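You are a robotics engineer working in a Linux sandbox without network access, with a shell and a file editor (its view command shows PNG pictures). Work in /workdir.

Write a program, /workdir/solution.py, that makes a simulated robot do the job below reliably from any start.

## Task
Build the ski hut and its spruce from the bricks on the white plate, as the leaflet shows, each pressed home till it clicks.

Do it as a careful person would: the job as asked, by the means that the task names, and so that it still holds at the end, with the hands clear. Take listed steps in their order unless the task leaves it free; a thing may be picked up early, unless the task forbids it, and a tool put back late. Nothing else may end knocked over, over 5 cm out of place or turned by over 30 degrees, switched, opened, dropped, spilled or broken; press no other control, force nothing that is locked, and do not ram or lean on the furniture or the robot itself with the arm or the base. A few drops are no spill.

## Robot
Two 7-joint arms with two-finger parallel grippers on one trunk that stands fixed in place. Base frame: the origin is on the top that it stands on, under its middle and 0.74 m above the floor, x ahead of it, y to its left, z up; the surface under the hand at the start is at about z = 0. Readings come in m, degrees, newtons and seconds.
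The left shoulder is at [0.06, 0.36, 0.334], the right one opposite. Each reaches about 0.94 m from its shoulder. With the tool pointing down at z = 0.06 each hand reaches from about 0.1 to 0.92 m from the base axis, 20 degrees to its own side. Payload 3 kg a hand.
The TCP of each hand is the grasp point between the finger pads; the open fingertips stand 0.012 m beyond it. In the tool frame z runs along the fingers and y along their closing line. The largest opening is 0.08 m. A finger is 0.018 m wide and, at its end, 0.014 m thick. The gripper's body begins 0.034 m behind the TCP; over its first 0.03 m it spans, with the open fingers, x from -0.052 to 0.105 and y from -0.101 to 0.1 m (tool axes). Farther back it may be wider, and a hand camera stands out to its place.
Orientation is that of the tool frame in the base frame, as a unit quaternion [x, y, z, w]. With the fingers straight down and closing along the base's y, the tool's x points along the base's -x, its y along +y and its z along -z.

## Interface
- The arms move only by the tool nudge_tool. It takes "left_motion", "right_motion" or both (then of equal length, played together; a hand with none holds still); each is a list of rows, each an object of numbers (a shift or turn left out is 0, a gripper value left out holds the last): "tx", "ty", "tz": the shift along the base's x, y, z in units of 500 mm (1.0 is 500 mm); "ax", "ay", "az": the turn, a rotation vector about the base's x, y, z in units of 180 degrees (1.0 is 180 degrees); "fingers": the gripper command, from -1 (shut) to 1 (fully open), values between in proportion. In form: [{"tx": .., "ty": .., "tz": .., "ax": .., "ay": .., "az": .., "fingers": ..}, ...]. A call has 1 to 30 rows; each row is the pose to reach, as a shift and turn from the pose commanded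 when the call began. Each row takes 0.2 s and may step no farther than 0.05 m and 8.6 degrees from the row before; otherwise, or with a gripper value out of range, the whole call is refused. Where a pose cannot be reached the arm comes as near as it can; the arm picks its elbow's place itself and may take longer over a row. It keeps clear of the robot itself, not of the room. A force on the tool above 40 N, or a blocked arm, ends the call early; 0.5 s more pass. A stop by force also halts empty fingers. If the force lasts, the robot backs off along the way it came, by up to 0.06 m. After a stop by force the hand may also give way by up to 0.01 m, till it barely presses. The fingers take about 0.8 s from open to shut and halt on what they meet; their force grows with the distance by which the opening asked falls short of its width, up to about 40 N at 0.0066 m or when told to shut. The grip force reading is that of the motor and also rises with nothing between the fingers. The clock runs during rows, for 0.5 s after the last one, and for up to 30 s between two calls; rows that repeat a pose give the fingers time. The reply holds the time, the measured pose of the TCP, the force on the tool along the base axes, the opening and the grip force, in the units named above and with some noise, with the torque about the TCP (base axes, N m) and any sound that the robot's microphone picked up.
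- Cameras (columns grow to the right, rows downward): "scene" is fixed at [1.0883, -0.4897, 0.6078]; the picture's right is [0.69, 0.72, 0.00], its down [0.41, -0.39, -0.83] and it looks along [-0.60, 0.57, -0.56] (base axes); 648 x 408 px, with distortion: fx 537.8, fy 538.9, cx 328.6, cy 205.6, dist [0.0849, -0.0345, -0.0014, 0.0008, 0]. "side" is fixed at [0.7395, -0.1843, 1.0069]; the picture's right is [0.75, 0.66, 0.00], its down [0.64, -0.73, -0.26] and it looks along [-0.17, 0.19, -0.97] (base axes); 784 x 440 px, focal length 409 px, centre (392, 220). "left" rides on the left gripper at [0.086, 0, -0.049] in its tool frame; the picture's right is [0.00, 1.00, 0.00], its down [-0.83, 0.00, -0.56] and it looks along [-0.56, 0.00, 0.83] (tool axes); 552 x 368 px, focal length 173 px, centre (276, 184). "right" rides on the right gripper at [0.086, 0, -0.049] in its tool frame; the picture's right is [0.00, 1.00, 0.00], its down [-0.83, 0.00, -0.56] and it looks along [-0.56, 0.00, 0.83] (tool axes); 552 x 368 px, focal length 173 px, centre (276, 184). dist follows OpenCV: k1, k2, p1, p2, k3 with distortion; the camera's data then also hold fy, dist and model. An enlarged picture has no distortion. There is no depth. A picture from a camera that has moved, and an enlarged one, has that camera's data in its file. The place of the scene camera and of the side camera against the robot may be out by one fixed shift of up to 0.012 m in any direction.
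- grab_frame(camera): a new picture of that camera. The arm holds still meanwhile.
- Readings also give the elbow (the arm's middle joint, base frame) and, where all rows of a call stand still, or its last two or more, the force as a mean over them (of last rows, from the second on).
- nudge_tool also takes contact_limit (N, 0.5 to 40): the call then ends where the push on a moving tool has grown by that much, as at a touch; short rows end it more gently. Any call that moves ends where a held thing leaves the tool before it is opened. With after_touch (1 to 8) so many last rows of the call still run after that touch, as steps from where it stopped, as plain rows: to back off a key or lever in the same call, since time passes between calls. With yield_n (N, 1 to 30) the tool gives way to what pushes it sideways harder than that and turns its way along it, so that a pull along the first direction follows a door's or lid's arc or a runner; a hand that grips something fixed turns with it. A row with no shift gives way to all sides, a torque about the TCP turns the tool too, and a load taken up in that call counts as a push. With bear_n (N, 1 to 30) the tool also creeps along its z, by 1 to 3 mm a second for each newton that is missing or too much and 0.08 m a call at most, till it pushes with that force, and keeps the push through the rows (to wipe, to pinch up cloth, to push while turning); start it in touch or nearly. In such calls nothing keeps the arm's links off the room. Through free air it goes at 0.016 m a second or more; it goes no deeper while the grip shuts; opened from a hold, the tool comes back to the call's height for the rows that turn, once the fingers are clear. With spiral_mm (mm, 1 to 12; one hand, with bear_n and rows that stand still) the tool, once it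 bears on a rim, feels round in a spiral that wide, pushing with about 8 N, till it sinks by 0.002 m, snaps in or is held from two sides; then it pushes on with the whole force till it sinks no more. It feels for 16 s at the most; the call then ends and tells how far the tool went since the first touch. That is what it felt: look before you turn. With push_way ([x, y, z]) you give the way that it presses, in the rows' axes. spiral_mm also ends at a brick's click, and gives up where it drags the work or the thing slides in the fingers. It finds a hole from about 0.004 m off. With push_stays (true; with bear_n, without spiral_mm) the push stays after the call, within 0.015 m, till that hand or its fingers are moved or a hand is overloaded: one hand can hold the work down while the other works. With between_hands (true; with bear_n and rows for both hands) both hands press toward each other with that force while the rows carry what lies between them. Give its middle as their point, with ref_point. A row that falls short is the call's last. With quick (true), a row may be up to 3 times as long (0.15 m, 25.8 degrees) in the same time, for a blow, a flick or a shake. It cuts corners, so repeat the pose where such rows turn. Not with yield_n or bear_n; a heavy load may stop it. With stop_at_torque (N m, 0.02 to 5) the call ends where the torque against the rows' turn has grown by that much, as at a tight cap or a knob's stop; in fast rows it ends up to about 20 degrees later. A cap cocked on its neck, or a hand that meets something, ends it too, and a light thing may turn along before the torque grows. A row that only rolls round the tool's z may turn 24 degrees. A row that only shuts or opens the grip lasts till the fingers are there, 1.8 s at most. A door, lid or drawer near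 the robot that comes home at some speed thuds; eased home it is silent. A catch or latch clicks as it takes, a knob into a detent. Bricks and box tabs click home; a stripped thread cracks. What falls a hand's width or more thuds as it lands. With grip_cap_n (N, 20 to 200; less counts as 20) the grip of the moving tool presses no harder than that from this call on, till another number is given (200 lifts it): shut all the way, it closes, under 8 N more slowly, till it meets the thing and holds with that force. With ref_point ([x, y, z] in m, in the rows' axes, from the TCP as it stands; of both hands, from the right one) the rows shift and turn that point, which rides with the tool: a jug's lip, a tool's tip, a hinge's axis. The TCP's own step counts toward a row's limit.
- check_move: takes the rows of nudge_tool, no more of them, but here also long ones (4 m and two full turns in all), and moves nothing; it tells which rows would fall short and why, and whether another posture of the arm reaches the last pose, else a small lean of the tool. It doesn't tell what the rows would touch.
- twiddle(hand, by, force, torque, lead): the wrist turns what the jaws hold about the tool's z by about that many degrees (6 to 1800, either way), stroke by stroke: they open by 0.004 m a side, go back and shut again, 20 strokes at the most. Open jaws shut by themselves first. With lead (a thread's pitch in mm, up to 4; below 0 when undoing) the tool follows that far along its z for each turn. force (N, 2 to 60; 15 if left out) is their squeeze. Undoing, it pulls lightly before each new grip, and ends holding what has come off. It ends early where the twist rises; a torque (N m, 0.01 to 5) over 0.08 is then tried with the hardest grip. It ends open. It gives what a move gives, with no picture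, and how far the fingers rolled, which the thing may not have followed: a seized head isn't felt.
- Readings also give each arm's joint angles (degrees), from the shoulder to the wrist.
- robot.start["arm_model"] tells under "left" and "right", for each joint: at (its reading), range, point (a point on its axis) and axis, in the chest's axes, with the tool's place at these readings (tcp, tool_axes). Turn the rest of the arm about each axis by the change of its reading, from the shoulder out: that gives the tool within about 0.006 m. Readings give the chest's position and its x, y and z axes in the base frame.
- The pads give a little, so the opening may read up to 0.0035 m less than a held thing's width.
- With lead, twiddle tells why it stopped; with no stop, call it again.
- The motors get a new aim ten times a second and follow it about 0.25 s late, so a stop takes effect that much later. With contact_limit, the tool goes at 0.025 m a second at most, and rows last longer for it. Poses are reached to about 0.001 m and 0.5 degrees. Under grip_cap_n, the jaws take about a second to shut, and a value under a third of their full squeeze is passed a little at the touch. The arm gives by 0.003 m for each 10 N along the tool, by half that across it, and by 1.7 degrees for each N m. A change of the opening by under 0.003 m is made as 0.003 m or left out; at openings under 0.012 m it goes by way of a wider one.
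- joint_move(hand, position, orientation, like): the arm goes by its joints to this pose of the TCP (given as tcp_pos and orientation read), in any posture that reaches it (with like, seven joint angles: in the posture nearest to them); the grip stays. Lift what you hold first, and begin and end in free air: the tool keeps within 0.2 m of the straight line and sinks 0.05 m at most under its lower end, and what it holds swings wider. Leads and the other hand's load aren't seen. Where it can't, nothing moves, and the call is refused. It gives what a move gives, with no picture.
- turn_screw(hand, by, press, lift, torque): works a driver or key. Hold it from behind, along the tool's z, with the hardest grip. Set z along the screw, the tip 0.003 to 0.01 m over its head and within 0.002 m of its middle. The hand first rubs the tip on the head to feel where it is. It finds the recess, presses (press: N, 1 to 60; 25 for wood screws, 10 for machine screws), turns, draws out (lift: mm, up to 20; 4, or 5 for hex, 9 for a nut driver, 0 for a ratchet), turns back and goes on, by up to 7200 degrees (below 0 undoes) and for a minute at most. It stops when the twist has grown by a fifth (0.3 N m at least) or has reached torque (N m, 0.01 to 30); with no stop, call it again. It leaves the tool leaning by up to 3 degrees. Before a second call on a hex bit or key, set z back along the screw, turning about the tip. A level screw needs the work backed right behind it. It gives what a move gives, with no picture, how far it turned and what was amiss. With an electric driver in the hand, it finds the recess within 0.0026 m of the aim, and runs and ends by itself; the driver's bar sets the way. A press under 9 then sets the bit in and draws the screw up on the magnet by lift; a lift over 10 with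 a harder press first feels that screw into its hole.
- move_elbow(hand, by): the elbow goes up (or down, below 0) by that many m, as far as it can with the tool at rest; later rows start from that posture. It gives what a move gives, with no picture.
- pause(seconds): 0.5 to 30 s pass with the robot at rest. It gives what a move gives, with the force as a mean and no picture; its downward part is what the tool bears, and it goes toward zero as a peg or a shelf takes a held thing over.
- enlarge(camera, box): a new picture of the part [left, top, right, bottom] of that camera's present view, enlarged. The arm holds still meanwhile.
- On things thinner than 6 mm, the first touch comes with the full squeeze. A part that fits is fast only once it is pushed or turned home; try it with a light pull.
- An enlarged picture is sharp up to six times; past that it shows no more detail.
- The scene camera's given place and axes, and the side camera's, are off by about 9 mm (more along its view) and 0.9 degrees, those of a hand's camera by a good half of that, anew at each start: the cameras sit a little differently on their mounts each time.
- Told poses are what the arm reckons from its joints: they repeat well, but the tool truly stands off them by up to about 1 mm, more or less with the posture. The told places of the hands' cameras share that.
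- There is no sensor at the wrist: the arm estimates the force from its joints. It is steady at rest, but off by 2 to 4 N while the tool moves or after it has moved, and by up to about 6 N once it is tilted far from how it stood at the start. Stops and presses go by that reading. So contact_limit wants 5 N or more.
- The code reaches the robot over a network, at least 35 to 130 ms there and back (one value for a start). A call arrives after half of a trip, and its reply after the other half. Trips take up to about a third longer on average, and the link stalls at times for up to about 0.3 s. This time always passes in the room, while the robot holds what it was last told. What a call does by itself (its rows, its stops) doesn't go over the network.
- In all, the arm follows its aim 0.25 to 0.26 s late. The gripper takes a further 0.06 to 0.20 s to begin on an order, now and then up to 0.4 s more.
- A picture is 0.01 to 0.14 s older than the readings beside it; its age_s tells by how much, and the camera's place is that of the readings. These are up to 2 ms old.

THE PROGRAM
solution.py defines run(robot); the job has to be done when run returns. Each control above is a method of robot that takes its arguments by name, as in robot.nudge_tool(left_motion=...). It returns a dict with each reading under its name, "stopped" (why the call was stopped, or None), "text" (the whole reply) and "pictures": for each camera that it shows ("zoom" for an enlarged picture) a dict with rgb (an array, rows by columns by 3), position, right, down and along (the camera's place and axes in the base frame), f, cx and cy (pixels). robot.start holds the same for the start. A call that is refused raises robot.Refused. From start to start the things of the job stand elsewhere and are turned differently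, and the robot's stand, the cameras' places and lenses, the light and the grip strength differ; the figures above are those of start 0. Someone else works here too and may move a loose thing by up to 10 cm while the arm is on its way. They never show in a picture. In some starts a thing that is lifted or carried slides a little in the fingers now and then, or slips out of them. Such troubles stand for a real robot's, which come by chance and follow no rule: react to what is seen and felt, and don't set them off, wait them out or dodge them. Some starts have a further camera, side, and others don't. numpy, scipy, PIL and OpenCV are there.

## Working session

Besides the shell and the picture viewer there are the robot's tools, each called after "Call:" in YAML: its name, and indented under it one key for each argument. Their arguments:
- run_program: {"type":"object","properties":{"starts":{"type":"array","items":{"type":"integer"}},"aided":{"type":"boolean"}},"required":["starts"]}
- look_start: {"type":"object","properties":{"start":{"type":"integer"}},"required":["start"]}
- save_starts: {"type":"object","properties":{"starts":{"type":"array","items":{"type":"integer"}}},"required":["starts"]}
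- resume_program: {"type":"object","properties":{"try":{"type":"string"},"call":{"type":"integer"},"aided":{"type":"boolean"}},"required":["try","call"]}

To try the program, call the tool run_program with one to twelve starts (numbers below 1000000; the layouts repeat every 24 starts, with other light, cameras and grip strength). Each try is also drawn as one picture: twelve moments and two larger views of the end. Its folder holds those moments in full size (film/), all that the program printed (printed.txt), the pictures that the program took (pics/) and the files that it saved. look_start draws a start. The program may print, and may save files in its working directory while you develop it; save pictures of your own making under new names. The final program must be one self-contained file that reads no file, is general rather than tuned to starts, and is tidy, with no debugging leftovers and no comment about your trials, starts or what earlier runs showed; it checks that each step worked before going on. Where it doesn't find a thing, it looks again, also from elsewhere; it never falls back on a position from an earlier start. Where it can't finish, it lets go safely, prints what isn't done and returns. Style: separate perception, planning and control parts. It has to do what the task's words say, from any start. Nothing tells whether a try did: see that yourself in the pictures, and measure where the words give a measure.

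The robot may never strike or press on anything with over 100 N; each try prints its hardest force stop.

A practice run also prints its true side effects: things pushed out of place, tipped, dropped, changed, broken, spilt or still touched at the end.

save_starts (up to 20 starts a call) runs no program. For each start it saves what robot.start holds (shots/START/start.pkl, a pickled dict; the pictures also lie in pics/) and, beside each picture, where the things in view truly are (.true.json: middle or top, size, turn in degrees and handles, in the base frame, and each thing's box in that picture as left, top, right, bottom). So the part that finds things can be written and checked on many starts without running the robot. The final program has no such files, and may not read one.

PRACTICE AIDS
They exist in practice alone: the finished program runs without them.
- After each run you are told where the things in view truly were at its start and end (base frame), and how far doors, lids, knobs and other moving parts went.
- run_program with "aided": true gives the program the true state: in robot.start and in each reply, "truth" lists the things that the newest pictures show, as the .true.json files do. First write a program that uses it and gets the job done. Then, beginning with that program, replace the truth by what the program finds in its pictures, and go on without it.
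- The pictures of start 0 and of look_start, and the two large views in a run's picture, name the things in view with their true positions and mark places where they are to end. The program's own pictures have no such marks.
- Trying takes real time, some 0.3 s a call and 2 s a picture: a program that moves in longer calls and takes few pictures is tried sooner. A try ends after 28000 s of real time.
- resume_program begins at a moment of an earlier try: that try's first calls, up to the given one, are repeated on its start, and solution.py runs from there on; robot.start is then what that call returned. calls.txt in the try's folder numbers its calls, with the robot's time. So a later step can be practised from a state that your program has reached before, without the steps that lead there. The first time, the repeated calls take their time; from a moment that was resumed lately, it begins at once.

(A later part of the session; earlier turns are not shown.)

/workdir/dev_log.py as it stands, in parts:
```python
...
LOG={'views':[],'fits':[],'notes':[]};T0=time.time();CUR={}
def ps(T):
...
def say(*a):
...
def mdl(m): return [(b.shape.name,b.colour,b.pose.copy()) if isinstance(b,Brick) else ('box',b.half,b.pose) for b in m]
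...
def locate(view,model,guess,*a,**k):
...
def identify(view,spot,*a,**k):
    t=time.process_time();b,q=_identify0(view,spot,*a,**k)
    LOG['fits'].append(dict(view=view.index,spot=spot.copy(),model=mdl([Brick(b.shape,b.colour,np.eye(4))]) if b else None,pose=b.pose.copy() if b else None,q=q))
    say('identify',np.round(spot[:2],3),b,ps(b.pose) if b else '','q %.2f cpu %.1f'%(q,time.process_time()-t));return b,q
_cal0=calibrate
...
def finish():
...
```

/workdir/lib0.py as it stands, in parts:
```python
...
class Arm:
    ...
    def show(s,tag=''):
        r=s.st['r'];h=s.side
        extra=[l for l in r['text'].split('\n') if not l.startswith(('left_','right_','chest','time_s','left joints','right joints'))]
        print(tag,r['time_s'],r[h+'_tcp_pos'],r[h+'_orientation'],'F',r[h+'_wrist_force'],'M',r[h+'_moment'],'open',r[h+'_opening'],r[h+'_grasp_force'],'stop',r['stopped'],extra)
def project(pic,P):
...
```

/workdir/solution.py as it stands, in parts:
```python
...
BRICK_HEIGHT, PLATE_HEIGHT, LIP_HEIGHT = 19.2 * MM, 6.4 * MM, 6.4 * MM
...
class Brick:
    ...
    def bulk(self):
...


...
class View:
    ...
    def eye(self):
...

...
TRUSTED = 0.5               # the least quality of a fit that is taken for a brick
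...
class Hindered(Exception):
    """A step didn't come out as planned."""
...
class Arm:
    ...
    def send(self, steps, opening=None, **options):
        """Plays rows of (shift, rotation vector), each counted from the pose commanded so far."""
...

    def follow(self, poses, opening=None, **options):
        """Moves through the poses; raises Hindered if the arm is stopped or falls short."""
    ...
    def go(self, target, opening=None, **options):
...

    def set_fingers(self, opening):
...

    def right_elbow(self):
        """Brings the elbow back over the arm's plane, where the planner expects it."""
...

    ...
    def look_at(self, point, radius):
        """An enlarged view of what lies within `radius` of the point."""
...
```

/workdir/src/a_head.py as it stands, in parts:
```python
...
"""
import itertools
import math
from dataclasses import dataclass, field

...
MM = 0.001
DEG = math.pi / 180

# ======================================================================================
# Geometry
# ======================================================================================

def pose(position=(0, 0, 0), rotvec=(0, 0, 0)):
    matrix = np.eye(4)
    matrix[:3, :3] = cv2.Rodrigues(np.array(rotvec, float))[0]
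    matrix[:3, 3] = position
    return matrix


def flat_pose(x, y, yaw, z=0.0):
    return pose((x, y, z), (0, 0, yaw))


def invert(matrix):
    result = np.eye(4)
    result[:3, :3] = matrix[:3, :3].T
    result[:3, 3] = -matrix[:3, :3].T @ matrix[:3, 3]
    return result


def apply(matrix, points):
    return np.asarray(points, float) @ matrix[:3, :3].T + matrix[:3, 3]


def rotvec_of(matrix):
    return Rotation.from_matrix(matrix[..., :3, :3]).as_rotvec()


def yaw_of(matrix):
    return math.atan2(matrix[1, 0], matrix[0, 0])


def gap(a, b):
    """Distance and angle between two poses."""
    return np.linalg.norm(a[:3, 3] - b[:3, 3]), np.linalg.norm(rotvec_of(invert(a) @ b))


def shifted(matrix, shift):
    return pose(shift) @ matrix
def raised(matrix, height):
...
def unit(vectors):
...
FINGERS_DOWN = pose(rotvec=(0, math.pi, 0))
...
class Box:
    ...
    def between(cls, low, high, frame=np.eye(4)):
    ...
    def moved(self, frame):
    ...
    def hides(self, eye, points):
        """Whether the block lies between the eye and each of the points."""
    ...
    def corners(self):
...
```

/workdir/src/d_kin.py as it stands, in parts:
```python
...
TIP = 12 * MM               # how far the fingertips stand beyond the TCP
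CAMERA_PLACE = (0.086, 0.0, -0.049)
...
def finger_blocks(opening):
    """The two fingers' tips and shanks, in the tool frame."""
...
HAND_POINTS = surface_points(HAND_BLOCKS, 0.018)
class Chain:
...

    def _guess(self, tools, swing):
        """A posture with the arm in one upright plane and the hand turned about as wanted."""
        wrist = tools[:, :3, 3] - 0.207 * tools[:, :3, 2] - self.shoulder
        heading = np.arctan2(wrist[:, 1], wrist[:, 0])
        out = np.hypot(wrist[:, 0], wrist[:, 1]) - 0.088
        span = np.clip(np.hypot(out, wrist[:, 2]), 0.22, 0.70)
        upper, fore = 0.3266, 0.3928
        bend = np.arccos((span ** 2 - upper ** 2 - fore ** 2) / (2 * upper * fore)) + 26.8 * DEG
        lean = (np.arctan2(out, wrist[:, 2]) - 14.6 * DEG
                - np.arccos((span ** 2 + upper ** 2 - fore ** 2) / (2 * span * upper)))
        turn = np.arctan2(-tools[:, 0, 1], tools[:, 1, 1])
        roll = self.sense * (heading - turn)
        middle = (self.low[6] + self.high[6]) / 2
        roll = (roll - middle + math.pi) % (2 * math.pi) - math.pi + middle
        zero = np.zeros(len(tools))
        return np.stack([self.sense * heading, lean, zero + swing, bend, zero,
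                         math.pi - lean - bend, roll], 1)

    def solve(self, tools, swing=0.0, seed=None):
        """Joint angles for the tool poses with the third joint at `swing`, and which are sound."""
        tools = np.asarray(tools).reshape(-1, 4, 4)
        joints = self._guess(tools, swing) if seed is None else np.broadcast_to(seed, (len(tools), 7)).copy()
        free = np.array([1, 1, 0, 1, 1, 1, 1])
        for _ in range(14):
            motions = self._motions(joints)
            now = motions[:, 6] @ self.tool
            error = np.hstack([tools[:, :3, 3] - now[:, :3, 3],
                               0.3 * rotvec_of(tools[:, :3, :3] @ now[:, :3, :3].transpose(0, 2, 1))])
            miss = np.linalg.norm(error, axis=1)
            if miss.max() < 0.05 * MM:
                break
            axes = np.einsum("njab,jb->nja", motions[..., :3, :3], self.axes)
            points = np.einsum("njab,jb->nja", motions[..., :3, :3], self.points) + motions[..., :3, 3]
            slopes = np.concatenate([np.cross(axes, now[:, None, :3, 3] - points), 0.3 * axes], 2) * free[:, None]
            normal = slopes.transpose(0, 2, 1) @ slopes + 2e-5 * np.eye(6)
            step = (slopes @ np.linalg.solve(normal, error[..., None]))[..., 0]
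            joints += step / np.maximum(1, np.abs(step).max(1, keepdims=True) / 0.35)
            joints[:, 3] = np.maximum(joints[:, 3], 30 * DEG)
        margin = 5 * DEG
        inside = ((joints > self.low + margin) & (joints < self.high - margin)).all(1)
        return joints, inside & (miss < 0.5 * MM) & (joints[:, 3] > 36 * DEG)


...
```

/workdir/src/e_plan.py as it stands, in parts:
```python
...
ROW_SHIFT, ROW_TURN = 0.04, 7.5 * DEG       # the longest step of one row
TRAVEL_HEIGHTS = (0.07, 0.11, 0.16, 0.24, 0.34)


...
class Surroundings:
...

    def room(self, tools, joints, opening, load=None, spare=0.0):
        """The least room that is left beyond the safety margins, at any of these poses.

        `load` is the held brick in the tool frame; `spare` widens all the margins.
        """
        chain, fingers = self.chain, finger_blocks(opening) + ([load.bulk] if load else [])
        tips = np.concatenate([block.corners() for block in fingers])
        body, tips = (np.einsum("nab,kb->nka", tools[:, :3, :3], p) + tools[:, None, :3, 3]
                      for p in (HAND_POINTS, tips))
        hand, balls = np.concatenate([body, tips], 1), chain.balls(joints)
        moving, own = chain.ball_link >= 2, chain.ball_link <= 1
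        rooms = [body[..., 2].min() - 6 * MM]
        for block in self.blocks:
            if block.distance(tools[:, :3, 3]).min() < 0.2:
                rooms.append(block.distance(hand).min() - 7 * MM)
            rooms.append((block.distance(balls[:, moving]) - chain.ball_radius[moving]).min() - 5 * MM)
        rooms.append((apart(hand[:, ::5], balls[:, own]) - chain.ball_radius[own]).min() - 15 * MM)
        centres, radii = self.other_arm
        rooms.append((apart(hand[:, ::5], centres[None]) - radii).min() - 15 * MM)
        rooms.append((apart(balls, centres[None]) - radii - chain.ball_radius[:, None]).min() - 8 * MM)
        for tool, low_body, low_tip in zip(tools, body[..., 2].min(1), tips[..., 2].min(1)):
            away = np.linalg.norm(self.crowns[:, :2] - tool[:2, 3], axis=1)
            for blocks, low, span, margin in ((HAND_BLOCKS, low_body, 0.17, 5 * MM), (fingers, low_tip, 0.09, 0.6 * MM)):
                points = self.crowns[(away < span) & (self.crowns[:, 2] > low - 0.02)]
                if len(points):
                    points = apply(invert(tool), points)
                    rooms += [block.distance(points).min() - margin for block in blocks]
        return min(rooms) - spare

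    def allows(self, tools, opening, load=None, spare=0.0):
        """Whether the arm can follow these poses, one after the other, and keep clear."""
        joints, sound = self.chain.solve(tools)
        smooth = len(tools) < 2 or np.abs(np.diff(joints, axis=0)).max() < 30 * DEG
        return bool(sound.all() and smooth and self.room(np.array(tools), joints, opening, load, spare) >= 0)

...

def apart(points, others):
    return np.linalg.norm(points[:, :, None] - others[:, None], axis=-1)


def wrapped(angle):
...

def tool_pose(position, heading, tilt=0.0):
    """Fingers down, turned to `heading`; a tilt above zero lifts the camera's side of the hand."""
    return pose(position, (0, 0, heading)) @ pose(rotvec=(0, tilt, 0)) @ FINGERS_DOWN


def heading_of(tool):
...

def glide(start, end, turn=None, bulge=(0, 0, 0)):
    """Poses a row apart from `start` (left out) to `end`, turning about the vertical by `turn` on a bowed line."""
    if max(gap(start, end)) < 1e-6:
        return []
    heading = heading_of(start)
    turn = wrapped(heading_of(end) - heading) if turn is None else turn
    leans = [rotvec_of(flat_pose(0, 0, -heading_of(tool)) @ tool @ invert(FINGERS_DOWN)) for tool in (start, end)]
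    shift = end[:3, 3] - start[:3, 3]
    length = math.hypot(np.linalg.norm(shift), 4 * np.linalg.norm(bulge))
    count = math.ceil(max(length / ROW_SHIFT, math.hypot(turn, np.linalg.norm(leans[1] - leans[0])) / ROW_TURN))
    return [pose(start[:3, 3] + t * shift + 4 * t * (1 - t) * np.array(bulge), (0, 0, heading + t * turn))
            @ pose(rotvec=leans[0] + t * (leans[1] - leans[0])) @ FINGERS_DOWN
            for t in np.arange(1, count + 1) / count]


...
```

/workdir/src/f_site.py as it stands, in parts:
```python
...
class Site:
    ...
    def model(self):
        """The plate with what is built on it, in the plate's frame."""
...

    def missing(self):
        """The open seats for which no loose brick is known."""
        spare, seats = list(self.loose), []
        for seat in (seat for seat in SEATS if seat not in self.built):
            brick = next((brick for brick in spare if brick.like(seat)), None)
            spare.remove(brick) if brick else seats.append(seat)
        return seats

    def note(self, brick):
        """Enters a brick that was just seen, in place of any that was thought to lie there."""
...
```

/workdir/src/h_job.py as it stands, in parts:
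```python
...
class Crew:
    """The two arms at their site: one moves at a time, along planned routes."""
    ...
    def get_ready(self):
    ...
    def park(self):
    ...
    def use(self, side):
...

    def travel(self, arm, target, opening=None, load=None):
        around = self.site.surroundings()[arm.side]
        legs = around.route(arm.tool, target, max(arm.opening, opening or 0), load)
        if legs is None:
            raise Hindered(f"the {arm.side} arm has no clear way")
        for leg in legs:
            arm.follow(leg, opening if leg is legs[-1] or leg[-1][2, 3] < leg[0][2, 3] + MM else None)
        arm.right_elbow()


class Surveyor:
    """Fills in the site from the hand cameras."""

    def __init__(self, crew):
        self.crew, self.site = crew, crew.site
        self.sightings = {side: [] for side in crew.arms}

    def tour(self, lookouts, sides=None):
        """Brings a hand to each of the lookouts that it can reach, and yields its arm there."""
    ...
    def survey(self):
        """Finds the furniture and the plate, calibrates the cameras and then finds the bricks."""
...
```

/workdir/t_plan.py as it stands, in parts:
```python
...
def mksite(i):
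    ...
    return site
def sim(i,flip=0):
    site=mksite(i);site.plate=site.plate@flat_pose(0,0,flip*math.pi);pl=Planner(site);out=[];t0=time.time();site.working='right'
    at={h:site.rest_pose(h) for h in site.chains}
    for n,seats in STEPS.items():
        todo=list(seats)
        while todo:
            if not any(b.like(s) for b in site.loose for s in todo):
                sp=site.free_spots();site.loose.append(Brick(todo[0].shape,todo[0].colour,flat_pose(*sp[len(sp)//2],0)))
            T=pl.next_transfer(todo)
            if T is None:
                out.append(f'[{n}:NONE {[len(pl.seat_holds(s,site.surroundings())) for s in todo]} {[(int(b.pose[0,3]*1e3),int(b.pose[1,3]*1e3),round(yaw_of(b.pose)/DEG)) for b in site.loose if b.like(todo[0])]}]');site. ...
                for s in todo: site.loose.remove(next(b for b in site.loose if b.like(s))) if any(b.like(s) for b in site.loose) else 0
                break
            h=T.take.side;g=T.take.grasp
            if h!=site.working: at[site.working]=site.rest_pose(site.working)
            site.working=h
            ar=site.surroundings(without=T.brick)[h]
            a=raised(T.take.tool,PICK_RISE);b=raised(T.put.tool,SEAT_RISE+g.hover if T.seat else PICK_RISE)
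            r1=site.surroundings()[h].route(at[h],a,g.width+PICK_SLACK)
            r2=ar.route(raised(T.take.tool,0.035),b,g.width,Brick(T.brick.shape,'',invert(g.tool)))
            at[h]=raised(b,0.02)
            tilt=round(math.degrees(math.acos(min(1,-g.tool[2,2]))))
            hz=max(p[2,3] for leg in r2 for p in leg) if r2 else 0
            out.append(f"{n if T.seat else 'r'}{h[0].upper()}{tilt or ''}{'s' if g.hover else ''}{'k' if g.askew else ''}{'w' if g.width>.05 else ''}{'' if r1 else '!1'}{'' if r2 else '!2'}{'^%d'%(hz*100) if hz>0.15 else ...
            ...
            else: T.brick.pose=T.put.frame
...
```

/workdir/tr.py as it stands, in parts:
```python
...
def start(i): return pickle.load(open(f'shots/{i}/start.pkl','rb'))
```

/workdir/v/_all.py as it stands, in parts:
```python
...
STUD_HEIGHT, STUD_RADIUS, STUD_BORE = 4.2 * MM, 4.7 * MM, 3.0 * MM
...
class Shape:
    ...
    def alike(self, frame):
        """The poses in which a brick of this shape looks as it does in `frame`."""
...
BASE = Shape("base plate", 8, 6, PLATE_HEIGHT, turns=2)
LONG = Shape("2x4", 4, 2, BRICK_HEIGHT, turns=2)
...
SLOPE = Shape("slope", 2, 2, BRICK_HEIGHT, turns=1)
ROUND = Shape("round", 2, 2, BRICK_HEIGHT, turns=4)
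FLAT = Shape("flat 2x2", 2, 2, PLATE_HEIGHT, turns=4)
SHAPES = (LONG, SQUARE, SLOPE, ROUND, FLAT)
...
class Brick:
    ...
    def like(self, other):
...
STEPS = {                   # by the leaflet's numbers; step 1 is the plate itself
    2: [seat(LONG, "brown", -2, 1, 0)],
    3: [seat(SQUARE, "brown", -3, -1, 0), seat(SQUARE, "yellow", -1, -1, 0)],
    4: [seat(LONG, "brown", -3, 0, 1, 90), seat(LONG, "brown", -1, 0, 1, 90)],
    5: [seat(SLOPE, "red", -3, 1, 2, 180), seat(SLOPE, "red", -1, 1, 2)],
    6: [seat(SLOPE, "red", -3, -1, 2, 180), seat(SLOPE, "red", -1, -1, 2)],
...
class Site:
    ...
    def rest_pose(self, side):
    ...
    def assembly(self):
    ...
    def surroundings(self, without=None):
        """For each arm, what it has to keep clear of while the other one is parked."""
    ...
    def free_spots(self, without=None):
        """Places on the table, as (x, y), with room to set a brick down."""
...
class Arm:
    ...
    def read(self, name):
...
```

```bash
cd /workdir && python - <<'EOF'
s=open('src/e_plan.py').read()
a=s.index('    def allows(');b=s.index('def apart(')
s=s[:a]+'''    def allows(self, tools, opening, load=None, spare=0.0, seed=None):
        """Whether the arm can follow these poses, one after the other, and keep clear."""
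        if not len(tools):
            return True
        joints, sound = self.chain.solve(tools, seed)
        smooth = len(tools) < 2 or np.abs(np.diff(joints, axis=0)).max() < 30 * DEG
        return bool(sound.all() and smooth and self.room(np.array(tools), joints, opening, load) >= spare)

    def swing(self, start, end):
        """The glide between two poses that turns the hand the way round which its last joint allows."""
        (first, last), _ = self.chain.solve([start, end])
        turn = self.chain.sense * ((last[0] - last[6]) - (first[0] - first[6]))
        return glide(start, end, turn + wrapped(heading_of(end) - heading_of(start) - turn))

    def route(self, start, end, opening, load=None, floor=0.0):
        """Legs of poses from `start` to `end`: up, across as low as may be, and down. None if there are none."""
        def clear(leg, spare):
            inner = [tool for tool in leg if min(np.linalg.norm((tool - other)[:2, 3]) for other in (start, end)) > 0.07]
            return self.allows(leg, opening, load, -SQUEEZE) and self.allows(inner, opening, load, spare)

        lowest = max(floor, (max if load else min)(start[2, 3], end[2, 3]))
        heights = [lowest] + [height for height in TRAVEL_HEIGHTS if height > lowest + 0.02]
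        sidesteps = [(reach * math.cos(a), reach * math.sin(a), 0) for reach in (0.11, 0.22) for a in np.arange(8) * 45 * DEG]
        for height, detour in sorted(itertools.product(heights, (False, True)), key=lambda way: way[0] + 0.1 * way[1]):
            a, b = (raised(tool, max(0, height - tool[2, 3])) for tool in (start, end))
            up, down = glide(start, a), glide(b, end)
            if not (clear(up, 0) and clear(down, 0)):
                continue
            vias = [shifted(tool, step) for tool in (a, b) for step in sidesteps] if detour else [a]
            for via in sorted(vias, key=lambda via: gap(a, via)[0] + gap(via, b)[0]):
                across = self.swing(a, via), self.swing(via, b)
                if all(clear(leg, 8 * MM) for leg in sorted(across, key=len)):
                    return [leg for leg in (up, *across, down) if leg]
        return None


'''+s[b:]
s=s.replace('''    def room(self, tools, joints, opening, load=None, spare=0.0):
        """The least room that is left beyond the safety margins, at any of these poses.

        `load` is the held brick in the tool frame; `spare` widens all the margins.
        """''','''    def room(self, tools, joints, opening, load=None):
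        """The least room beyond the safety margins at any of these poses; `load` is a brick in the tool frame."""''').replace("return min(rooms) - spare","return min(rooms)")
s=s.replace("TRAVEL_HEIGHTS = (0.07, 0.11, 0.16, 0.24, 0.34)","TRAVEL_HEIGHTS = (0.07, 0.11, 0.16, 0.24, 0.34)\nSQUEEZE = 3 * MM                            # how much of the safety margins may be given up in a tight place")
s=s.replace("rooms = [body[..., 2].min() - 6 * MM]","rooms = [math.inf if body[..., 2].min() > 5 * MM else -1]")
s=s.replace('''def tool_pose(position, heading, tilt=0.0):''','''def tool_pose(position, heading, tilt=0.0, roll=0.0):''').replace("pose(rotvec=(0, tilt, 0)) @ FINGERS_DOWN","pose(rotvec=(roll, tilt, 0)) @ FINGERS_DOWN")
a=s.index('def glide(');b=s.index('# ====',a)
s=s[:a]+'''def glide(start, end, turn=None):
    """Poses a row apart from `start` (left out) to `end`, turning about the vertical by `turn`."""
    if max(gap(start, end)) < 1e-6:
        return []
    heading = heading_of(start)
    turn = wrapped(heading_of(end) - heading) if turn is None else turn
    first, last = (rotvec_of(flat_pose(0, 0, -heading_of(tool)) @ tool @ invert(FINGERS_DOWN)) for tool in (start, end))
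    shift = end[:3, 3] - start[:3, 3]
    count = math.ceil(max(np.linalg.norm(shift) / ROW_SHIFT, math.hypot(turn, np.linalg.norm(last - first)) / ROW_TURN))
    return [pose(start[:3, 3] + t * shift, (0, 0, heading + t * turn)) @ pose(rotvec=first + t * (last - first)) @ FINGERS_DOWN
            for t in np.arange(1, count + 1) / count]


'''
s+='''# ======================================================================================
# Planning: grasps and transfers
# ======================================================================================

PICK_RISE, SEAT_RISE = 0.06, 0.032          # how far from a loose brick, and above a seat, the hand waits and looks
PICK_SLACK, RELEASE_SLACK = 0.014, 0.007    # how much wider than the brick the fingers open
WIDEST = 0.08
SHALLOW_DEPTH = 4.5 * MM
TILTS = np.array([0, 12, -12, 24, -22, 35]) * DEG


@dataclass(eq=False)
class Grasp:
    tool: np.ndarray        # the tool's pose in the brick's frame
    width: float
    cost: float
    hover: float = 0.0      # how far above its seat the brick must be let go; 0 if the grip can press it home
    askew: bool = False     # the fingers aren't square to the brick, which shifts and turns as they shut

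    def opening(self, slack):
        return min(WIDEST, self.width + slack)


def square_grasp(shape, degrees, tilt, low, offset, hover=0.0):
    """Fingers that close along the brick's y turned by `degrees`, with their lowest edge `low` above its foot."""
    tool = tool_pose((offset, 0, low + TIP * math.cos(tilt) + 0.009 * abs(math.sin(tilt))), degrees * DEG, tilt)
    tool = shifted(tool, -0.6 * TIP * tool[:3, 2] * (1, 1, 0))
    width = np.ptp(shape.corners @ tool[:3, 1])
    return Grasp(tool, width, 0.04 * abs(tilt) / DEG + 0.5 * (width > 0.05) + 0.7 * (shape is LONG and offset != 0), hover)


def square_grasps(shape):
    """Ways to hold an upright brick by two opposite walls, the plainest first."""
    grasps = []
    for degrees in range(0, 360, 30 if shape is ROUND else 180 if shape is SLOPE else 90):
        offsets = (-6 * MM,) if shape is SLOPE else (0, -0.014, 0.014) if shape is LONG and degrees % 180 == 0 else (0,)
        for offset in offsets:
            low = 1.2 * MM if shape is FLAT else STUD_HEIGHT + 1.8 * MM
            grasps += [square_grasp(shape, degrees, tilt, low, offset) for tilt in TILTS]
            if shape is not FLAT:
                grasps.append(square_grasp(shape, degrees, 0, shape.height - SHALLOW_DEPTH, offset,
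                                           hover=STUD_HEIGHT + SHALLOW_DEPTH + 1.0 * MM))
    return sorted(grasps, key=lambda grasp: grasp.cost)


def askew_grasp(shape, heading, tilt, roll, ahead, aside):
    """Any grip round the brick, as low as the table allows; None if the fingers wouldn't get hold of it."""
    tool, level = tool_pose((0, 0, 0), heading, tilt, roll), tool_pose((0, 0, 0), heading)
    middle = np.array([-4 * MM if shape is SLOPE else 0, 0, 0])
    tool[:3, 3] = middle + apply(level, (ahead, aside, 0)) - 0.6 * TIP * tool[:3, 2] * (1, 1, 0)
    width = 2 * np.abs((shape.corners - tool[:3, 3]) @ level[:3, 1]).max()
    tips = [apply(tool, block.corners())[:, 2].min() for block in finger_blocks(width + PICK_SLACK)[::2]]
    rise = max(1.5 * MM - min(tips), 6 * MM - apply(tool, HAND_POINTS)[:, 2].min())
    if width > WIDEST - 7 * MM or np.mean(tips) + rise > (2.5 * MM if shape is FLAT else 10 * MM):
        return None
    period = 180 if shape in (LONG, SLOPE) else 90
    off_square = 0 if shape is ROUND else abs((heading / DEG + period / 2) % period - period / 2)
    cost = 1 + 0.02 * off_square + (0.02 * abs(tilt) + 0.1 * abs(roll)) / DEG + (0.1 * abs(ahead) + 0.03 * abs(aside)) / MM
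    return Grasp(raised(tool, rise), width, cost, askew=True)


GRASPS = {shape: square_grasps(shape) for shape in SHAPES}
ASKEW_RANGE = np.array([(-180 * DEG, -25 * DEG, -7 * DEG, -8 * MM, -18 * MM), (180 * DEG, 50 * DEG, 7 * DEG, 8 * MM, 18 * MM)])


@dataclass
class Hold:
    """One arm with one grasp at one place."""
    side: str
    grasp: Grasp
    frame: np.ndarray       # the brick's pose there
    at_seat: bool = False
    room: float = -math.inf
    cost: float = math.inf

    @property
    def tool(self):
        return self.frame @ self.grasp.tool

    @property
    def entry(self):
        """Where the hand waits and looks before it goes in."""
        if self.at_seat:
            return raised(self.tool, SEAT_RISE + self.grasp.hover)
        return shifted(self.tool, PICK_RISE * unit((0, 0, 1) - self.tool[:3, 2]))

    def judged(self, around):
        """Works out the room and the cost; a hold that the arm can't get to keeps an endless cost."""
        chain, tool = around[self.side].chain, raised(self.tool, self.grasp.hover if self.at_seat else 0)
        if np.linalg.norm((tool[:3, 3] - 0.207 * tool[:3, 2] - chain.shoulder)[:2]) > 0.81:
            return self
        tools = np.array([tool, (tool + self.entry) / 2, self.entry])
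        joints, sound = chain.solve(tools)
        to_limit = np.minimum(joints - chain.low, chain.high - joints).min()
        if sound.all() and to_limit > 9 * DEG:
            self.room = around[self.side].room(tools, joints, self.grasp.opening(RELEASE_SLACK if self.at_seat else PICK_SLACK))
            if self.room > (0 if self.at_seat else -SQUEEZE if self.grasp.askew else 1.5 * MM):
                strain = max(0, 1 - to_limit / (30 * DEG)) + max(0, 1 - (joints[:, 3].min() - 36 * DEG) / (25 * DEG))
                self.cost = 0.5 * strain + 0.8 * max(0, 1 - self.room / (12 * MM))
        return self


def feasible(holds):
    return [hold for hold in holds if hold.cost < math.inf]


@dataclass
class Transfer:
    brick: Brick
    take: Hold
    put: Hold
    seat: Brick = None      # None where the brick is only set down on the table


class Planner:
    """Chooses the arm, the grasp and, where one grasp can't do it, a place to set the brick down between."""

    def __init__(self, site):
        self.site, self.random = site, np.random.default_rng(0)
        self.failures = []      # holds that were tried in vain

    def bad_marks(self, hold):
        return sum(hold.side == other.side and np.all(np.less(gap(hold.tool, other.tool), (0.012, 10 * DEG)))
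                   for other in self.failures)

    def seat_holds(self, seat, site):
        """The ways to bring a brick to its seat: with a grip that can press it home if there is one."""
        frame, screens, around = site.plate @ seat.pose, [brick.bulk for brick in site.assembly()], site.surroundings()
        top = apply(raised(frame, 8 * MM), seat.shape.crown)
        for shallow in (False, True):
            holds = feasible(Hold(side, grasp, frame, at_seat=True).judged(around)
                             for side in around for grasp in GRASPS[seat.shape] if bool(grasp.hover) == shallow)
            for hold in holds:
                hidden = np.any([screen.hides(apply(hold.tool, CAMERA_PLACE), top) for screen in screens], 0).mean()
                hold.cost += hold.grasp.cost + 3 * hidden + 0.3 * (hold.side != site.working) + self.bad_marks(hold)
            if holds:
                return sorted(holds, key=lambda hold: hold.cost)
        return []

    def direct(self, brick, puts, around):
        """The ways to take the brick with one of the grasps that suit its seat, as (cost, take, put)."""
        ways = []
        for put in puts:
            if len(ways) > 3 and put.cost > min(way[0] for way in ways):
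                break
            for take in feasible(Hold(put.side, put.grasp, frame).judged(around) for frame in brick.shape.alike(brick.pose)):
                distance, turn = gap(take.frame, put.frame)
                if self.bad_marks(take) < 2:
                    ways.append((put.cost + take.cost + distance + 0.1 * turn + self.bad_marks(take), take, put))
        return sorted(ways, key=lambda way: way[0])

    def passable(self, transfer, around):
        take, put = transfer.take, transfer.put
        load, around = transfer.brick.moved(invert(take.tool)), around[take.side]
        return (around.route(take.entry, put.entry, take.grasp.width, load) is not None and
                around.route(self.site.rest_pose(take.side), take.entry, take.grasp.opening(PICK_SLACK)) is not None)

    def awkward_holds(self, brick, around):
        """A search for any grip on a brick that can't be taken squarely."""
        def merit(hold):
            return min(hold.room, 12 * MM) - (1.5 * hold.grasp.cost + 5 * self.bad_marks(hold)) * MM

        holds = []
        for side in around:
            tried, samples = [], self.random.uniform(*ASKEW_RANGE, (500, 5))
            for spread in (0.12, 0.08, 0.05, 0.03, 0):
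                grasps = [askew_grasp(brick.shape, *sample) for sample in samples]
                tried += [(Hold(side, grasp, brick.pose).judged(around), sample) for grasp, sample in zip(grasps, samples) if grasp]
                tried = sorted((entry for entry in tried if entry[0].room > -1), key=lambda entry: -merit(entry[0]))[:12]
                samples = np.repeat([sample for _, sample in tried], 8, 0).reshape(-1, 5)
                samples += self.random.normal(size=samples.shape) * spread * np.ptp(ASKEW_RANGE, axis=0) * (0.25, 1, 2, 2, 2)
                samples[:, 1:] = samples[:, 1:].clip(*ASKEW_RANGE[:, 1:])
            holds += feasible(hold for hold, _ in tried)
        return sorted(holds, key=merit, reverse=True)

    def relay(self, brick, puts, around, askew):
        """A transfer to a free spot from which one of the `puts`, if there are any, can take the brick on."""
        if askew:
            takes = self.awkward_holds(brick, around)
        else:
            takes = feasible(Hold(side, grasp, brick.pose).judged(around)
                             for side in around for grasp in GRASPS[brick.shape] if not grasp.hover)
            takes = sorted((take for take in takes if self.bad_marks(take) < 2),
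                           key=lambda take: take.cost + take.grasp.cost + self.bad_marks(take))
        spots = self.site.free_spots(brick)
        detour = sum(weight * np.linalg.norm(spots - frame[:2, 3], axis=1) for weight, frame in ((1, brick.pose), (1.5, self.site.plate)))
        takes, tries = takes[:5], 0
        for spot, turn in itertools.product(spots[np.argsort(detour)][:60], np.array([0, 45, -45, 90, -90, 135, -135, 180]) * DEG):
            there = Brick(brick.shape, brick.colour, flat_pose(*spot, yaw_of(brick.pose) + turn))
            for take in takes:
                put = Hold(take.side, take.grasp, there.pose).judged(around)
                if put.cost < 0.4:
                    if not puts or any(onward.cost < 0.4 for _, onward, _ in self.direct(there, puts[:6], around)):
                        if self.passable(Transfer(brick, take, put), around):
                            return Transfer(brick, take, put)
                        takes = takes[1:] + takes[:1]
                        tries += 1
                    break
            if tries > 8:
                break
        return None

    def next_transfer(self, seats):
        """The next transfer that brings one of these seats nearer to being filled, or None."""
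        site, options, relays = self.site, [], []
        for seat in seats:
            puts = self.seat_holds(seat, site)
            for brick in (brick for brick in site.loose if puts and brick.like(seat)):
                around = site.surroundings(without=brick)
                options += [(cost, Transfer(brick, take, put, seat), around) for cost, take, put in self.direct(brick, puts, around)]
                relays.append((brick, puts, around))
        for _, transfer, around in sorted(options, key=lambda option: option[0])[:6]:
            if self.passable(transfer, around):
                return transfer
        return next(filter(None, (self.relay(*relay, askew) for askew in (False, True) for relay in relays)), None)

    def trouble_with(self, plate):
        """How hard the open seats would be to fill with the plate in this pose."""
        site, total = copy.copy(self.site), 0.0
        site.plate, site.loose, site.working = plate, [], None
        for seat in (seat for seat in SEATS if seat not in self.site.built):
            holds = self.seat_holds(seat, site)
            total += holds[0].cost + 3 * bool(holds[0].grasp.hover) if holds else 100
            site.built = site.built + [seat]
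        return total


'''
open('src/e_plan.py','w').write(s)
s=open('src/a_head.py').read()
s=s.replace("import itertools","import copy\nimport itertools").replace("dataclass, field","dataclass")
open('src/a_head.py','w').write(s)
s=open('src/d_kin.py').read()
s=s.replace("def _guess(self, tools, swing):","def _guess(self, tools):").replace("zero + swing","zero").replace("def solve(self, tools, swing=0.0, seed=None):","def solve(self, tools, seed=None):").replace("self._guess(tools, swing)","self._guess(tools)")
s=s.replace("Joint angles for the tool poses with the third joint at `swing`, and which are sound.","Joint angles for the tool poses, with the third joint at zero or as in `seed`, and which are sound.")
open('src/d_kin.py','w').write(s)
s=open('t_plan.py').read()
a=s.index('def sim(')
s=s[:a]+'''def sim(i):
    site=mksite(i);pl=Planner(site);out=[];t0=time.time();site.working='right'
    tb=[pl.trouble_with(p) for p in BASE.alike(site.plate)];site.plate=BASE.alike(site.plate)[int(np.argmin(tb))]
    for n,seats in STEPS.items():
        todo=list(seats)
        while todo:
            if not any(b.like(s) for b in site.loose for s in todo):
                sp=site.free_spots();site.loose.append(Brick(todo[0].shape,todo[0].colour,flat_pose(*sp[len(sp)//2],0)))
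            T=pl.next_transfer(todo)
            if T is None:
                out.append(f'[{n}:NONE {[len(pl.seat_holds(s,site)) for s in todo]} {[(int(b.pose[0,3]*1e3),int(b.pose[1,3]*1e3),round(yaw_of(b.pose)/DEG)) for b in site.loose if b.like(todo[0])]}]');site.built+=todo
                for s in todo: site.loose.remove(next(b for b in site.loose if b.like(s))) if any(b.like(s) for b in site.loose) else 0
                break
            h=T.take.side;g=T.take.grasp;site.working=h
            tilt=round(math.degrees(math.acos(min(1,-g.tool[2,2]))))
            out.append(f"{n if T.seat else 'r'}{h[0].upper()}{tilt or ''}{'s' if g.hover else ''}{'k(%d)'%(T.take.room*1e3) if g.askew else ''}{'w' if g.width>.05 and not g.askew else ''}")
            if T.seat: site.loose.remove(T.brick);site.built.append(T.seat);todo.remove(T.seat)
            else: T.brick.pose=T.put.frame
    print(i,np.round(tb).astype(int),' '.join(out),round(time.time()-t0),flush=True)
if __name__=='__main__':
    for a in sys.argv[1:]: sim(int(a))
'''
open('t_plan.py','w').write(s)
EOF
export OMP_NUM_THREADS=1; (timeout 560 python t_plan.py 0 1 2 3 4 5 6 7 8 9 10 11 > v/p1.txt 2>&1 &  timeout 560 python t_plan.py 12 13 14 15 16 17 18 19 20 21 22 23 > v/p2.txt 2>&1; wait); cat v/p1.txt v/p2.txt
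```

```text
0 [25 25] 2L 3L 3Ls 4Lw 4R12w 5R 5R rL24 6Ls rL35 6Ls 7L 7R 8R12 9Rw 10L 10R12 11L 11
1 [25 25] 2R 3R 3Ls 4L12 rL34k(15) 4Lw 5L 5R 6Rs 6Ls 7L 7L 8L12 9R12w 10R 10R12 11L 10
2 [25 25] 2R 3R 3Rs 4L 4R22w 5R 5L 6Ls 6Ls 7L 7L 8L12 9R12w 10R 10R35 11R 11
3 [25 25] 2R 3R rL22 3Ls 4L 4L12w 5L 5L 6Ls 6Ls 7L 7L35 8R12 9R35 10R 10L 11R 10
4 [25 25] 2R 3R rL24 3Ls 4L 4Rw 5R 5L 6Ls rL28k(14) 6Rs 7R 7R22 8L22 9Lw rL12k(14) 10L rR16k(12) 10R 11L 24
5 [25 25] 2R 3R 3Ls 4L 4L12w 5L 5R 6Rs rL6k(13) 6Ls 7L 7L24 8L12 9L22w 10R rR14k(13) 10R 11R 19
6 [25 25] 2R 3R 3Rs 4Rw rL12 4Lw 5R 5L rL22 6Rs rL5k(12) 6Rs 7L 7L 8L12 9L24w 10L rL18k(114) 10L 11L 19
7 [25 25] 2R 3R 3Rs 4R 4Lw 5L 5L 6Ls rR35 6Rs 7R 7L24 8L12 9Lw 10L 10R 11L 10
8 [25 25] 2R 3R 3Rs 4R 4L35w 5L 5L 6Rs 6Rs 7R 7R 8R12 9Rw 10R rR24 10L 11L 10
9 [25 25] 2R 3R 3Rs 4R12w 4R24w 5R 5R 6Ls rR26k(16) 6Rs 7R 7R 8R12 9R12w 10R 10R12 11R 15
10 [25 25] 2R 3L rL10k(12) 3Rs 4R 4R12w 5R 5R rL16k(11) 6Ls rR8k(12) 6Ls 7L 7L 8L12 9Rw 10R 10L 11L 21
11 [323  28] 2R 3Rs 3Rs 4R 4L24w 5L 5R 6Rs 6Rs 7R 7L 8R12 9L35w 10L 10L 11L 9
12 [25 25] 2R 3R 3Rs 4R 4Rw 5R 5R 6Rs rR18k(7) 6Rs 7R 7R 8L12 9Lw 10L rL8k(12) 10L 11R 18
13 [25 25] 2R 3R rR12 3Rs 4R 4Rw 5R 5L 6Ls rL24 6Ls 7L 7L 8L12 9Lw 10L 10R 11L 10
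14 [28 26] 2R 3L rL12 3Ls 4L 4Rw 5R 5R 6Ls 6Ls 7L 7L12 8L24 9Lw 10R 10R22 11R 11
15 [25 25] 2R 3R 3Ls 4Rw 4Rw 5R 5R 6Rs 6Ls 7L 7R24 8R12 9Lw 10L rR19k(5) 10R 11R 14
16 [25 28] 2R 3R 3Rs 4R rL1k(12) 4L12w 5L 5L rR12 6Rs rR12 6Rs 7R12 7L35 8L12 9R24w 10R 10R 11R 13
17 [25 25] 2R 3R 3Rs 4R 4R12w 5R 5L 6Ls rR24k(11) 6Ls 7L 7R 8R12 9Rw 10R rR19k(36) 10R 11L 20
18 [25 25] 2R 3R 3Rs 4R 4R35w 5L 5L 6Ls rL10k(12) 6Ls 7R 7R 8R12 9Lw 10L 10R 11R 14
19 [25 25] 2R 3R12 rR35 3Rs 4R12 4Rw 5R 5R 6Ls rR42k(14) 6Rs 7L22 rL2k(17) 7L 8L12 9Rw 10R 10L12 11L 14
20 [25 26] 2L24w 3R 3Ls 4R35 [4:NONE [16] [(55, -236, -26)]] 5R12 5R22 rL35 6Rs rL33k(14) 6Ls 7L 7L24 8L12 9L24w 10R 10R24 11R 18
21 [29 27] 2L 3L12 rL35 3Ls 4L 4Lw 5L 5L 6Ls rR22 6Ls 7L 7L22 8R12 9Lw 10R12 rR22 10L12 11L 6
22 [26 28] 2R 3R rR35 3Rs 4Rw rR12 4Rw 5R 5R 6Rs 6Ls 7L 7R 8L24 9L12w 10L 10R 11L 11
23 [25 25] 2R 3R 3Ls 4L 4Lw 5L 5L 6Rs rR35 6Ls 7R rR32k(201) 7R 8L12 9Lw 10L rL3k(12) 10L 11L 15
```

```bash
cd /workdir && python - <<'EOF'
s=open('src/h_job.py').read()
a=s.index('    def travel(');b=s.index('class Surveyor')
s=s[:a]+'''    def travel(self, arm, target, opening=None, load=None):
        around = self.site.surroundings()[arm.side]
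        legs = around.route(arm.tool, target, opening or arm.opening, load, self.site.safe_height())
        if legs is None:
            raise Hindered(f"the {arm.side} arm has no clear way")
        for leg in legs:
            arm.follow(leg, opening)
        arm.right_elbow()


'''+s[b:]
open('src/h_job.py','w').write(s)
s=open('src/f_site.py').read()
s=s.replace('''    def missing(self''','''    def safe_height(self):
        """The height at which a hand with a brick passes over all that is built, wherever that stands."""
        return max(brick.pose[2, 3] + brick.shape.height for brick in [*self.model(), *self.loose]) + 0.04

    def missing(self''')
open('src/f_site.py','w').write(s)
EOF
cat > src/i_build.py <<'EOF'
# ======================================================================================
# Control: building
# ======================================================================================

IN_HAND = np.array([5 * MM, 1 * MM, 1 * MM, 0.4 * DEG, 2 * DEG, 0.6 * DEG])     # a held brick's freedom in the tool frame
PRESS_LIMIT = 33.0


def alone(brick):
    return [Brick(brick.shape, brick.colour, np.eye(4))]


def upright(frame):
    return flat_pose(*frame[:2, 3], yaw_of(frame), frame[2, 3])


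def clear_side(seat, built):
    """The way, in the plate's frame, that leads from the seat away from the bricks beside it."""
    middle, way = apply(seat.pose, (0, 0, seat.shape.height / 2)), np.zeros(3)
    for axis, sign in itertools.product((0, 1), (-1, 1)):
        outward = sign * seat.pose[:3, axis]
        if any(other.bulk.distance(middle + outward * (seat.shape.half[axis] + 2 * MM)) <= 0 for other in built):
            way -= outward
    return way


class Builder:
    def __init__(self, robot):
        self.crew = Crew(robot)
        self.site, self.surveyor, self.planner = self.crew.site, Surveyor(self.crew), Planner(self.crew.site)

    def build(self):
        self.crew.get_ready()
        self.surveyor.survey()
        self.site.plate = min(BASE.alike(self.site.plate), key=self.planner.trouble_with)
        self.go_on()

    def go_on(self):
        for seats in STEPS.values():
            while any(seat not in self.site.built for seat in seats):
                self.advance([seat for seat in seats if seat not in self.site.built])
        self.crew.park()

    def advance(self, seats):
        transfer = self.planner.next_transfer(seats)
        if transfer is None:
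            raise Hindered(f"no way is found to bring the {seats[0]} to its place")
        arm = self.crew.use(transfer.take.side)
        load = self.pick(arm, transfer.brick, transfer.take)
        if transfer.seat:
            self.place(arm, load, transfer.seat, transfer.put)
        else:
            self.set_down(arm, load, transfer.put)

    # ---- on the table

    def pick(self, arm, brick, take):
        """Takes the brick up and gives it as it sits in the tool frame."""
        self.crew.travel(arm, take.entry, take.grasp.opening(PICK_SLACK))
        fit = locate(arm.look_at(brick.bulk.pose[:3, 3], 0.05), alone(brick), take.frame, 0.008, 6 * DEG, self.site.assembly())
        if fit.quality < TRUSTED:
            raise Hindered(f"the {brick} isn't where it was")
        take.frame = upright(fit.pose)
        arm.go(shifted(take.tool, 0.5 * (take.entry - take.tool)[:3, 3]))
        arm.go(take.tool, contact_limit=9)
        arm.set_fingers(0)
        if arm.opening < 0.02:
            raise Hindered(f"the fingers have missed the {brick}")
        self.site.loose.remove(brick)
        load = Brick(brick.shape, brick.colour, invert(arm.tool) @ take.frame)
        load.pose[1, 3] = 0
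        arm.go(take.entry)
        return load

    def set_down(self, arm, load, put):
        self.crew.travel(arm, put.entry, load=load)
        tool = put.tool
        lowest = apply(tool @ load.pose, load.shape.corners)[:, 2].min()
        arm.go(raised(tool, 0.012 - lowest))
        arm.send([((0, 0, -0.004 * k), (0, 0, 0)) for k in (1, 2, 3)], contact_limit=7)
        arm.set_fingers(put.grasp.opening(PICK_SLACK))
        spot = apply(arm.tool, load.pose[:3, 3])
        arm.go(put.entry)
        brick, _ = identify(arm.look_at(spot, 0.06), spot, self.site.assembly(), [load.shape])
        if brick is None:
            raise Hindered(f"the {load} isn't seen where it was set down")
        self.site.note(brick)

    # ---- on the plate

    def sight_load(self, arm, load, seat, radius):
        """Measures the held brick and the plate in one picture."""
        site, held = self.site, load.moved(arm.tool)
        view = arm.look_at((held.bulk.pose[:3, 3] + apply(site.plate, seat.pose[:3, 3])) / 2, radius)
        fit = refine(view, alone(load), held.pose, site.assembly(), IN_HAND, axes=arm.tool[:3, :3])
        if fit.quality < TRUSTED:
            raise Hindered(f"the {load} has moved in the fingers")
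        load.pose = invert(arm.tool) @ fit.pose
        fit = locate(view, site.model(), site.plate, 5 * MM, 1 * DEG, [load.moved(arm.tool)])
        if fit.quality < TRUSTED - 0.1:
            raise Hindered("the plate isn't where it was")
        site.plate = upright(fit.pose)

    def place(self, arm, load, seat, put):
        site = self.site
        away = clear_side(seat, site.built)

        def aim(height, aside):
            return site.plate @ shifted(seat.pose, away * aside + (0, 0, height)) @ invert(load.pose)

        overview = raised(put.entry, max(0, site.safe_height() - put.entry[2, 3]))
        self.crew.travel(arm, overview, load=load)
        self.sight_load(arm, load, seat, 0.06 + 0.6 * gap(overview, put.tool)[0])
        height = put.grasp.hover or STUD_HEIGHT + 2 * MM
        arm.go(aim(BRICK_HEIGHT + STUD_HEIGHT + 4 * MM, 2 * MM))
        arm.go(aim(height, 2 * MM), contact_limit=9)
        for _ in range(5):
            self.sight_load(arm, load, seat, 0.055)
            miss = apply(aim(height, 0.1 * MM) @ load.pose, load.shape.corners) - apply(arm.tool @ load.pose, load.shape.corners)
            if np.abs(miss[:, :2]).max() < 0.3 * MM and np.abs(miss[:, 2]).max() < 0.6 * MM:
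                break
            arm.go(aim(height, 0.1 * MM))
        if put.grasp.hover:
            self.release_and_press(arm, load, seat, put)
        elif not self.press(arm, height - STUD_HEIGHT):
            raise Hindered(f"the {load} hasn't clicked")
        else:
            arm.set_fingers(put.grasp.opening(RELEASE_SLACK))
        site.built.append(seat)
        arm.go(raised(arm.tool, SEAT_RISE))

    def release_and_press(self, arm, load, seat, put):
        """Lets the brick down onto the studs, where the fingers can't follow, and presses it home from above."""
        site = self.site
        arm.set_fingers(put.grasp.opening(RELEASE_SLACK))
        arm.go(raised(arm.tool, 0.02))
        resting = site.plate @ raised(seat.pose, STUD_HEIGHT)
        view = arm.look_at(resting[:3, 3], 0.055)
        fit = locate(view, alone(load), resting, 5 * MM, 6 * DEG, site.assembly())
        site.plate = upright(locate(view, site.model(), site.plate, 5 * MM, 1 * DEG, [Brick(load.shape, "", fit.pose)]).pose)
        say("rests", ps(invert(site.plate @ seat.pose) @ fit.pose))
        top = apply(fit.pose, load.shape.studs.mean(0)) + (0, 0, STUD_HEIGHT + TIP + 2 * MM)
        arm.set_fingers(0)
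        arm.go(tool_pose(top, heading_of(arm.tool)))
        if not self.press(arm, 2 * MM):
            raise Hindered(f"the {load} hasn't clicked")

    def press(self, arm, free):
        """Pushes straight down, `free` of the way through air, till a click is heard; then takes the push off."""
        start, idle = arm.tool[:3, 3], arm.read("wrist_force")[2]
        ordered, step, clicked = np.zeros(3), free + 1.5 * MM, False
        while not clicked and arm.read("wrist_force")[2] - idle < PRESS_LIMIT and -ordered[2] < free + 0.022:
            shift = np.append((start - arm.tool[:3, 3])[:2], -step)
            reply = arm.send([(shift * k / 2, (0, 0, 0)) for k in (1, 2)])
            ordered = arm.tool[:3, 3] - start if reply["stopped"] else ordered + shift
            clicked, step = "click" in reply["text"], 2 * MM
            say("press", np.round(ordered * 1e3, 1), np.round((arm.tool[:3, 3] - start) * 1e3, 1), arm.read("wrist_force"), clicked, reply["stopped"])
            if reply["stopped"]:
                break
        arm.send([(arm.tool[:3, 3] - start - ordered, (0, 0, 0))])
        return clicked


EOF
cat >> dev_log.py <<'EOF'
_sl0=Builder.sight_load
def _sl1(self,arm,load,seat,r):
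    global refine
    r0=refine;got=[]
    def r1(view,model,*a,**k):
        f=r0(view,model,*a,**k)
        if len(model)==1 and model[0].shape is load.shape and not got:
            got.append(f);LOG['fits'].append(dict(view=view.index,model=mdl(model),pose=f.pose.copy(),q=f.quality,screens=mdl(self.site.assembly())))
        return f
    refine=r1
    try: _sl0(self,arm,load,seat,r)
    finally:
        refine=r0
        say('  held',load,ps(load.pose),'q %.2f'%(got[0].quality if got else -1),'off seat',ps(invert(self.site.plate@seat.pose)@arm.tool@load.pose))
Builder.sight_load=_sl1
_nt0=Planner.next_transfer
def _nt1(self,seats):
    t=time.process_time();T=_nt0(self,seats)
    if T:
        g=T.take.grasp
        say('PLAN',T.brick,np.round(T.brick.pose[:2,3],3),T.take.side,'seat %s'%SEATS.index(T.seat) if T.seat else 'relay to %s'%np.round(T.put.frame[:2,3],2),'grasp',ps(g.tool),'hover' if g.hover else '','askew' if g.askew else '','room %.0f %.0f'%(T.take.room*1e3,T.put.room*1e3),'cpu %.1f'%(time.process_time()-t))
    return T
Planner.next_transfer=_nt1
_sf0=Arm.set_fingers
def _sf1(self,o):
    _sf0(self,o);say('fingers',round(o,4),self.opening,self.read('grasp_force'),ps(self.tool))
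Arm.set_fingers=_sf1
EOF
cat > exp_tail.py <<'EOF'
def run(robot):
    b=Builder(robot)
    try: b.build()
    except Exception: print(traceback.format_exc()[-500:])
    print('built',len(b.site.built));finish()
EOF
cat > build.sh <<'EOF'
cd /workdir; cat src/*.py dev_log.py exp_tail.py > solution.py; python -c "import solution"
EOF
sh build.sh
```

```text
(no output)
```

Call:
run_program:
  starts: [18]

```text
start 18: the program ran to its end; ended at 125 s after 98 calls; force stops 0; side effects: hut is still touched; hut is still touched; picture: runs/010_start18/film.png
truly, at the start (base frame, m): white base plate middle [0.516, 0.004, 0.005], turned 2.0 degrees; brown two-by-four brick middle [0.664, -0.138, 0.012], turned 13.0 degrees; brown two-by-two brick middle [0.502, 0.124, 0.012], turned -94.0 degrees; yellow two-by-two brick middle [0.353, -0.033, 0.012], turned 176.0 degrees; brown two-by-four brick middle [0.242, 0.211, 0.012], turned 28.0 degrees; brown two-by-four brick middle [0.641, 0.028, 0.012], turned 12.0 degrees; red two-by-two sloped brick middle [0.192, -0.078, 0.012], turned 10.0 degrees; red two-by-two sloped brick middle [0.198, -0.22, 0.012], turned -6.0 degrees; red two-by-two sloped brick middle [0.324, 0.162, 0.012], turned -19.0 degrees; red two-by-two sloped brick middle [0.816, 0.128, 0.012], turned -25.0 degrees; grey two-by-two brick middle [0.483, -0.107, 0.012], turned -178.0 degrees; white two-by-two building plate middle [0.76, -0.049, 0.005], turned -110.0 degrees; brown round brick middle [0.637, -0.054, 0.012], turned 86.0 degrees; green two-by-four brick middle [0.716, 0.115, 0.012], turned -54.0 degrees; green two-by-two sloped brick middle [0.493, -0.188, 0.012], turned 115.0 degrees; green two-by-two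 sloped brick middle [0.386, 0.135, 0.012], turned -120.0 degrees
truly, at the end (base frame, m): white base plate middle [0.515, 0.004, 0.006], turned 3.0 degrees; brown two-by-four brick middle [0.664, -0.138, 0.012], turned 13.0 degrees; brown two-by-two brick middle [0.502, 0.124, 0.012], turned -94.0 degrees; yellow two-by-two brick middle [0.353, -0.033, 0.012], turned 176.0 degrees; brown two-by-four brick middle [0.242, 0.211, 0.012], turned 28.0 degrees; brown two-by-four brick middle [0.482, 0.019, 0.02], turned 3.0 degrees; red two-by-two sloped brick middle [0.192, -0.078, 0.012], turned 10.0 degrees; red two-by-two sloped brick middle [0.198, -0.22, 0.012], turned -6.0 degrees; red two-by-two sloped brick middle [0.324, 0.162, 0.012], turned -19.0 degrees; red two-by-two sloped brick middle [0.816, 0.128, 0.012], turned -25.0 degrees; grey two-by-two brick middle [0.483, -0.107, 0.012], turned -178.0 degrees; white two-by-two building plate middle [0.76, -0.049, 0.005], turned -110.0 degrees; brown round brick middle [0.637, -0.054, 0.012], turned 86.0 degrees; green two-by-four brick middle [0.716, 0.115, 0.012], turned -54.0 degrees; green two-by-two sloped brick middle [0.493, -0.188, 0.012], turned 115.0 degrees; green two-by-two sloped brick middle [0.386, 0.135, 0.012], turned -120.0 degrees
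  ~~~~~~~~~~^^
  File "solution.py", line 1666, in go_on
    self.advance([seat for seat in seats if seat not in self.site.built])
    ~~~~~~~~~~~~^^^^^^^^^^^^^^^^^^^^^^^^^^^^^^^^^^^^^^^^^^^^^^^^^^^^^^^^^
  File "solution.py", line 1676, in advance
    self.place(arm, load, transfer.seat, transfer.put)
    ~~~~~~~~~~^^^^^^^^^^^^^^^^^^^^^^^^^^^^^^^^^^^^^^^^
  File "solution.py", line 1751, in place
    raise Hindered(f"the {load} hasn't clicked")
<run_path>.Hindered: the brown 2x4 hasn't clicked

built 0
real 156 s, cpu 16 s, 47 views
```

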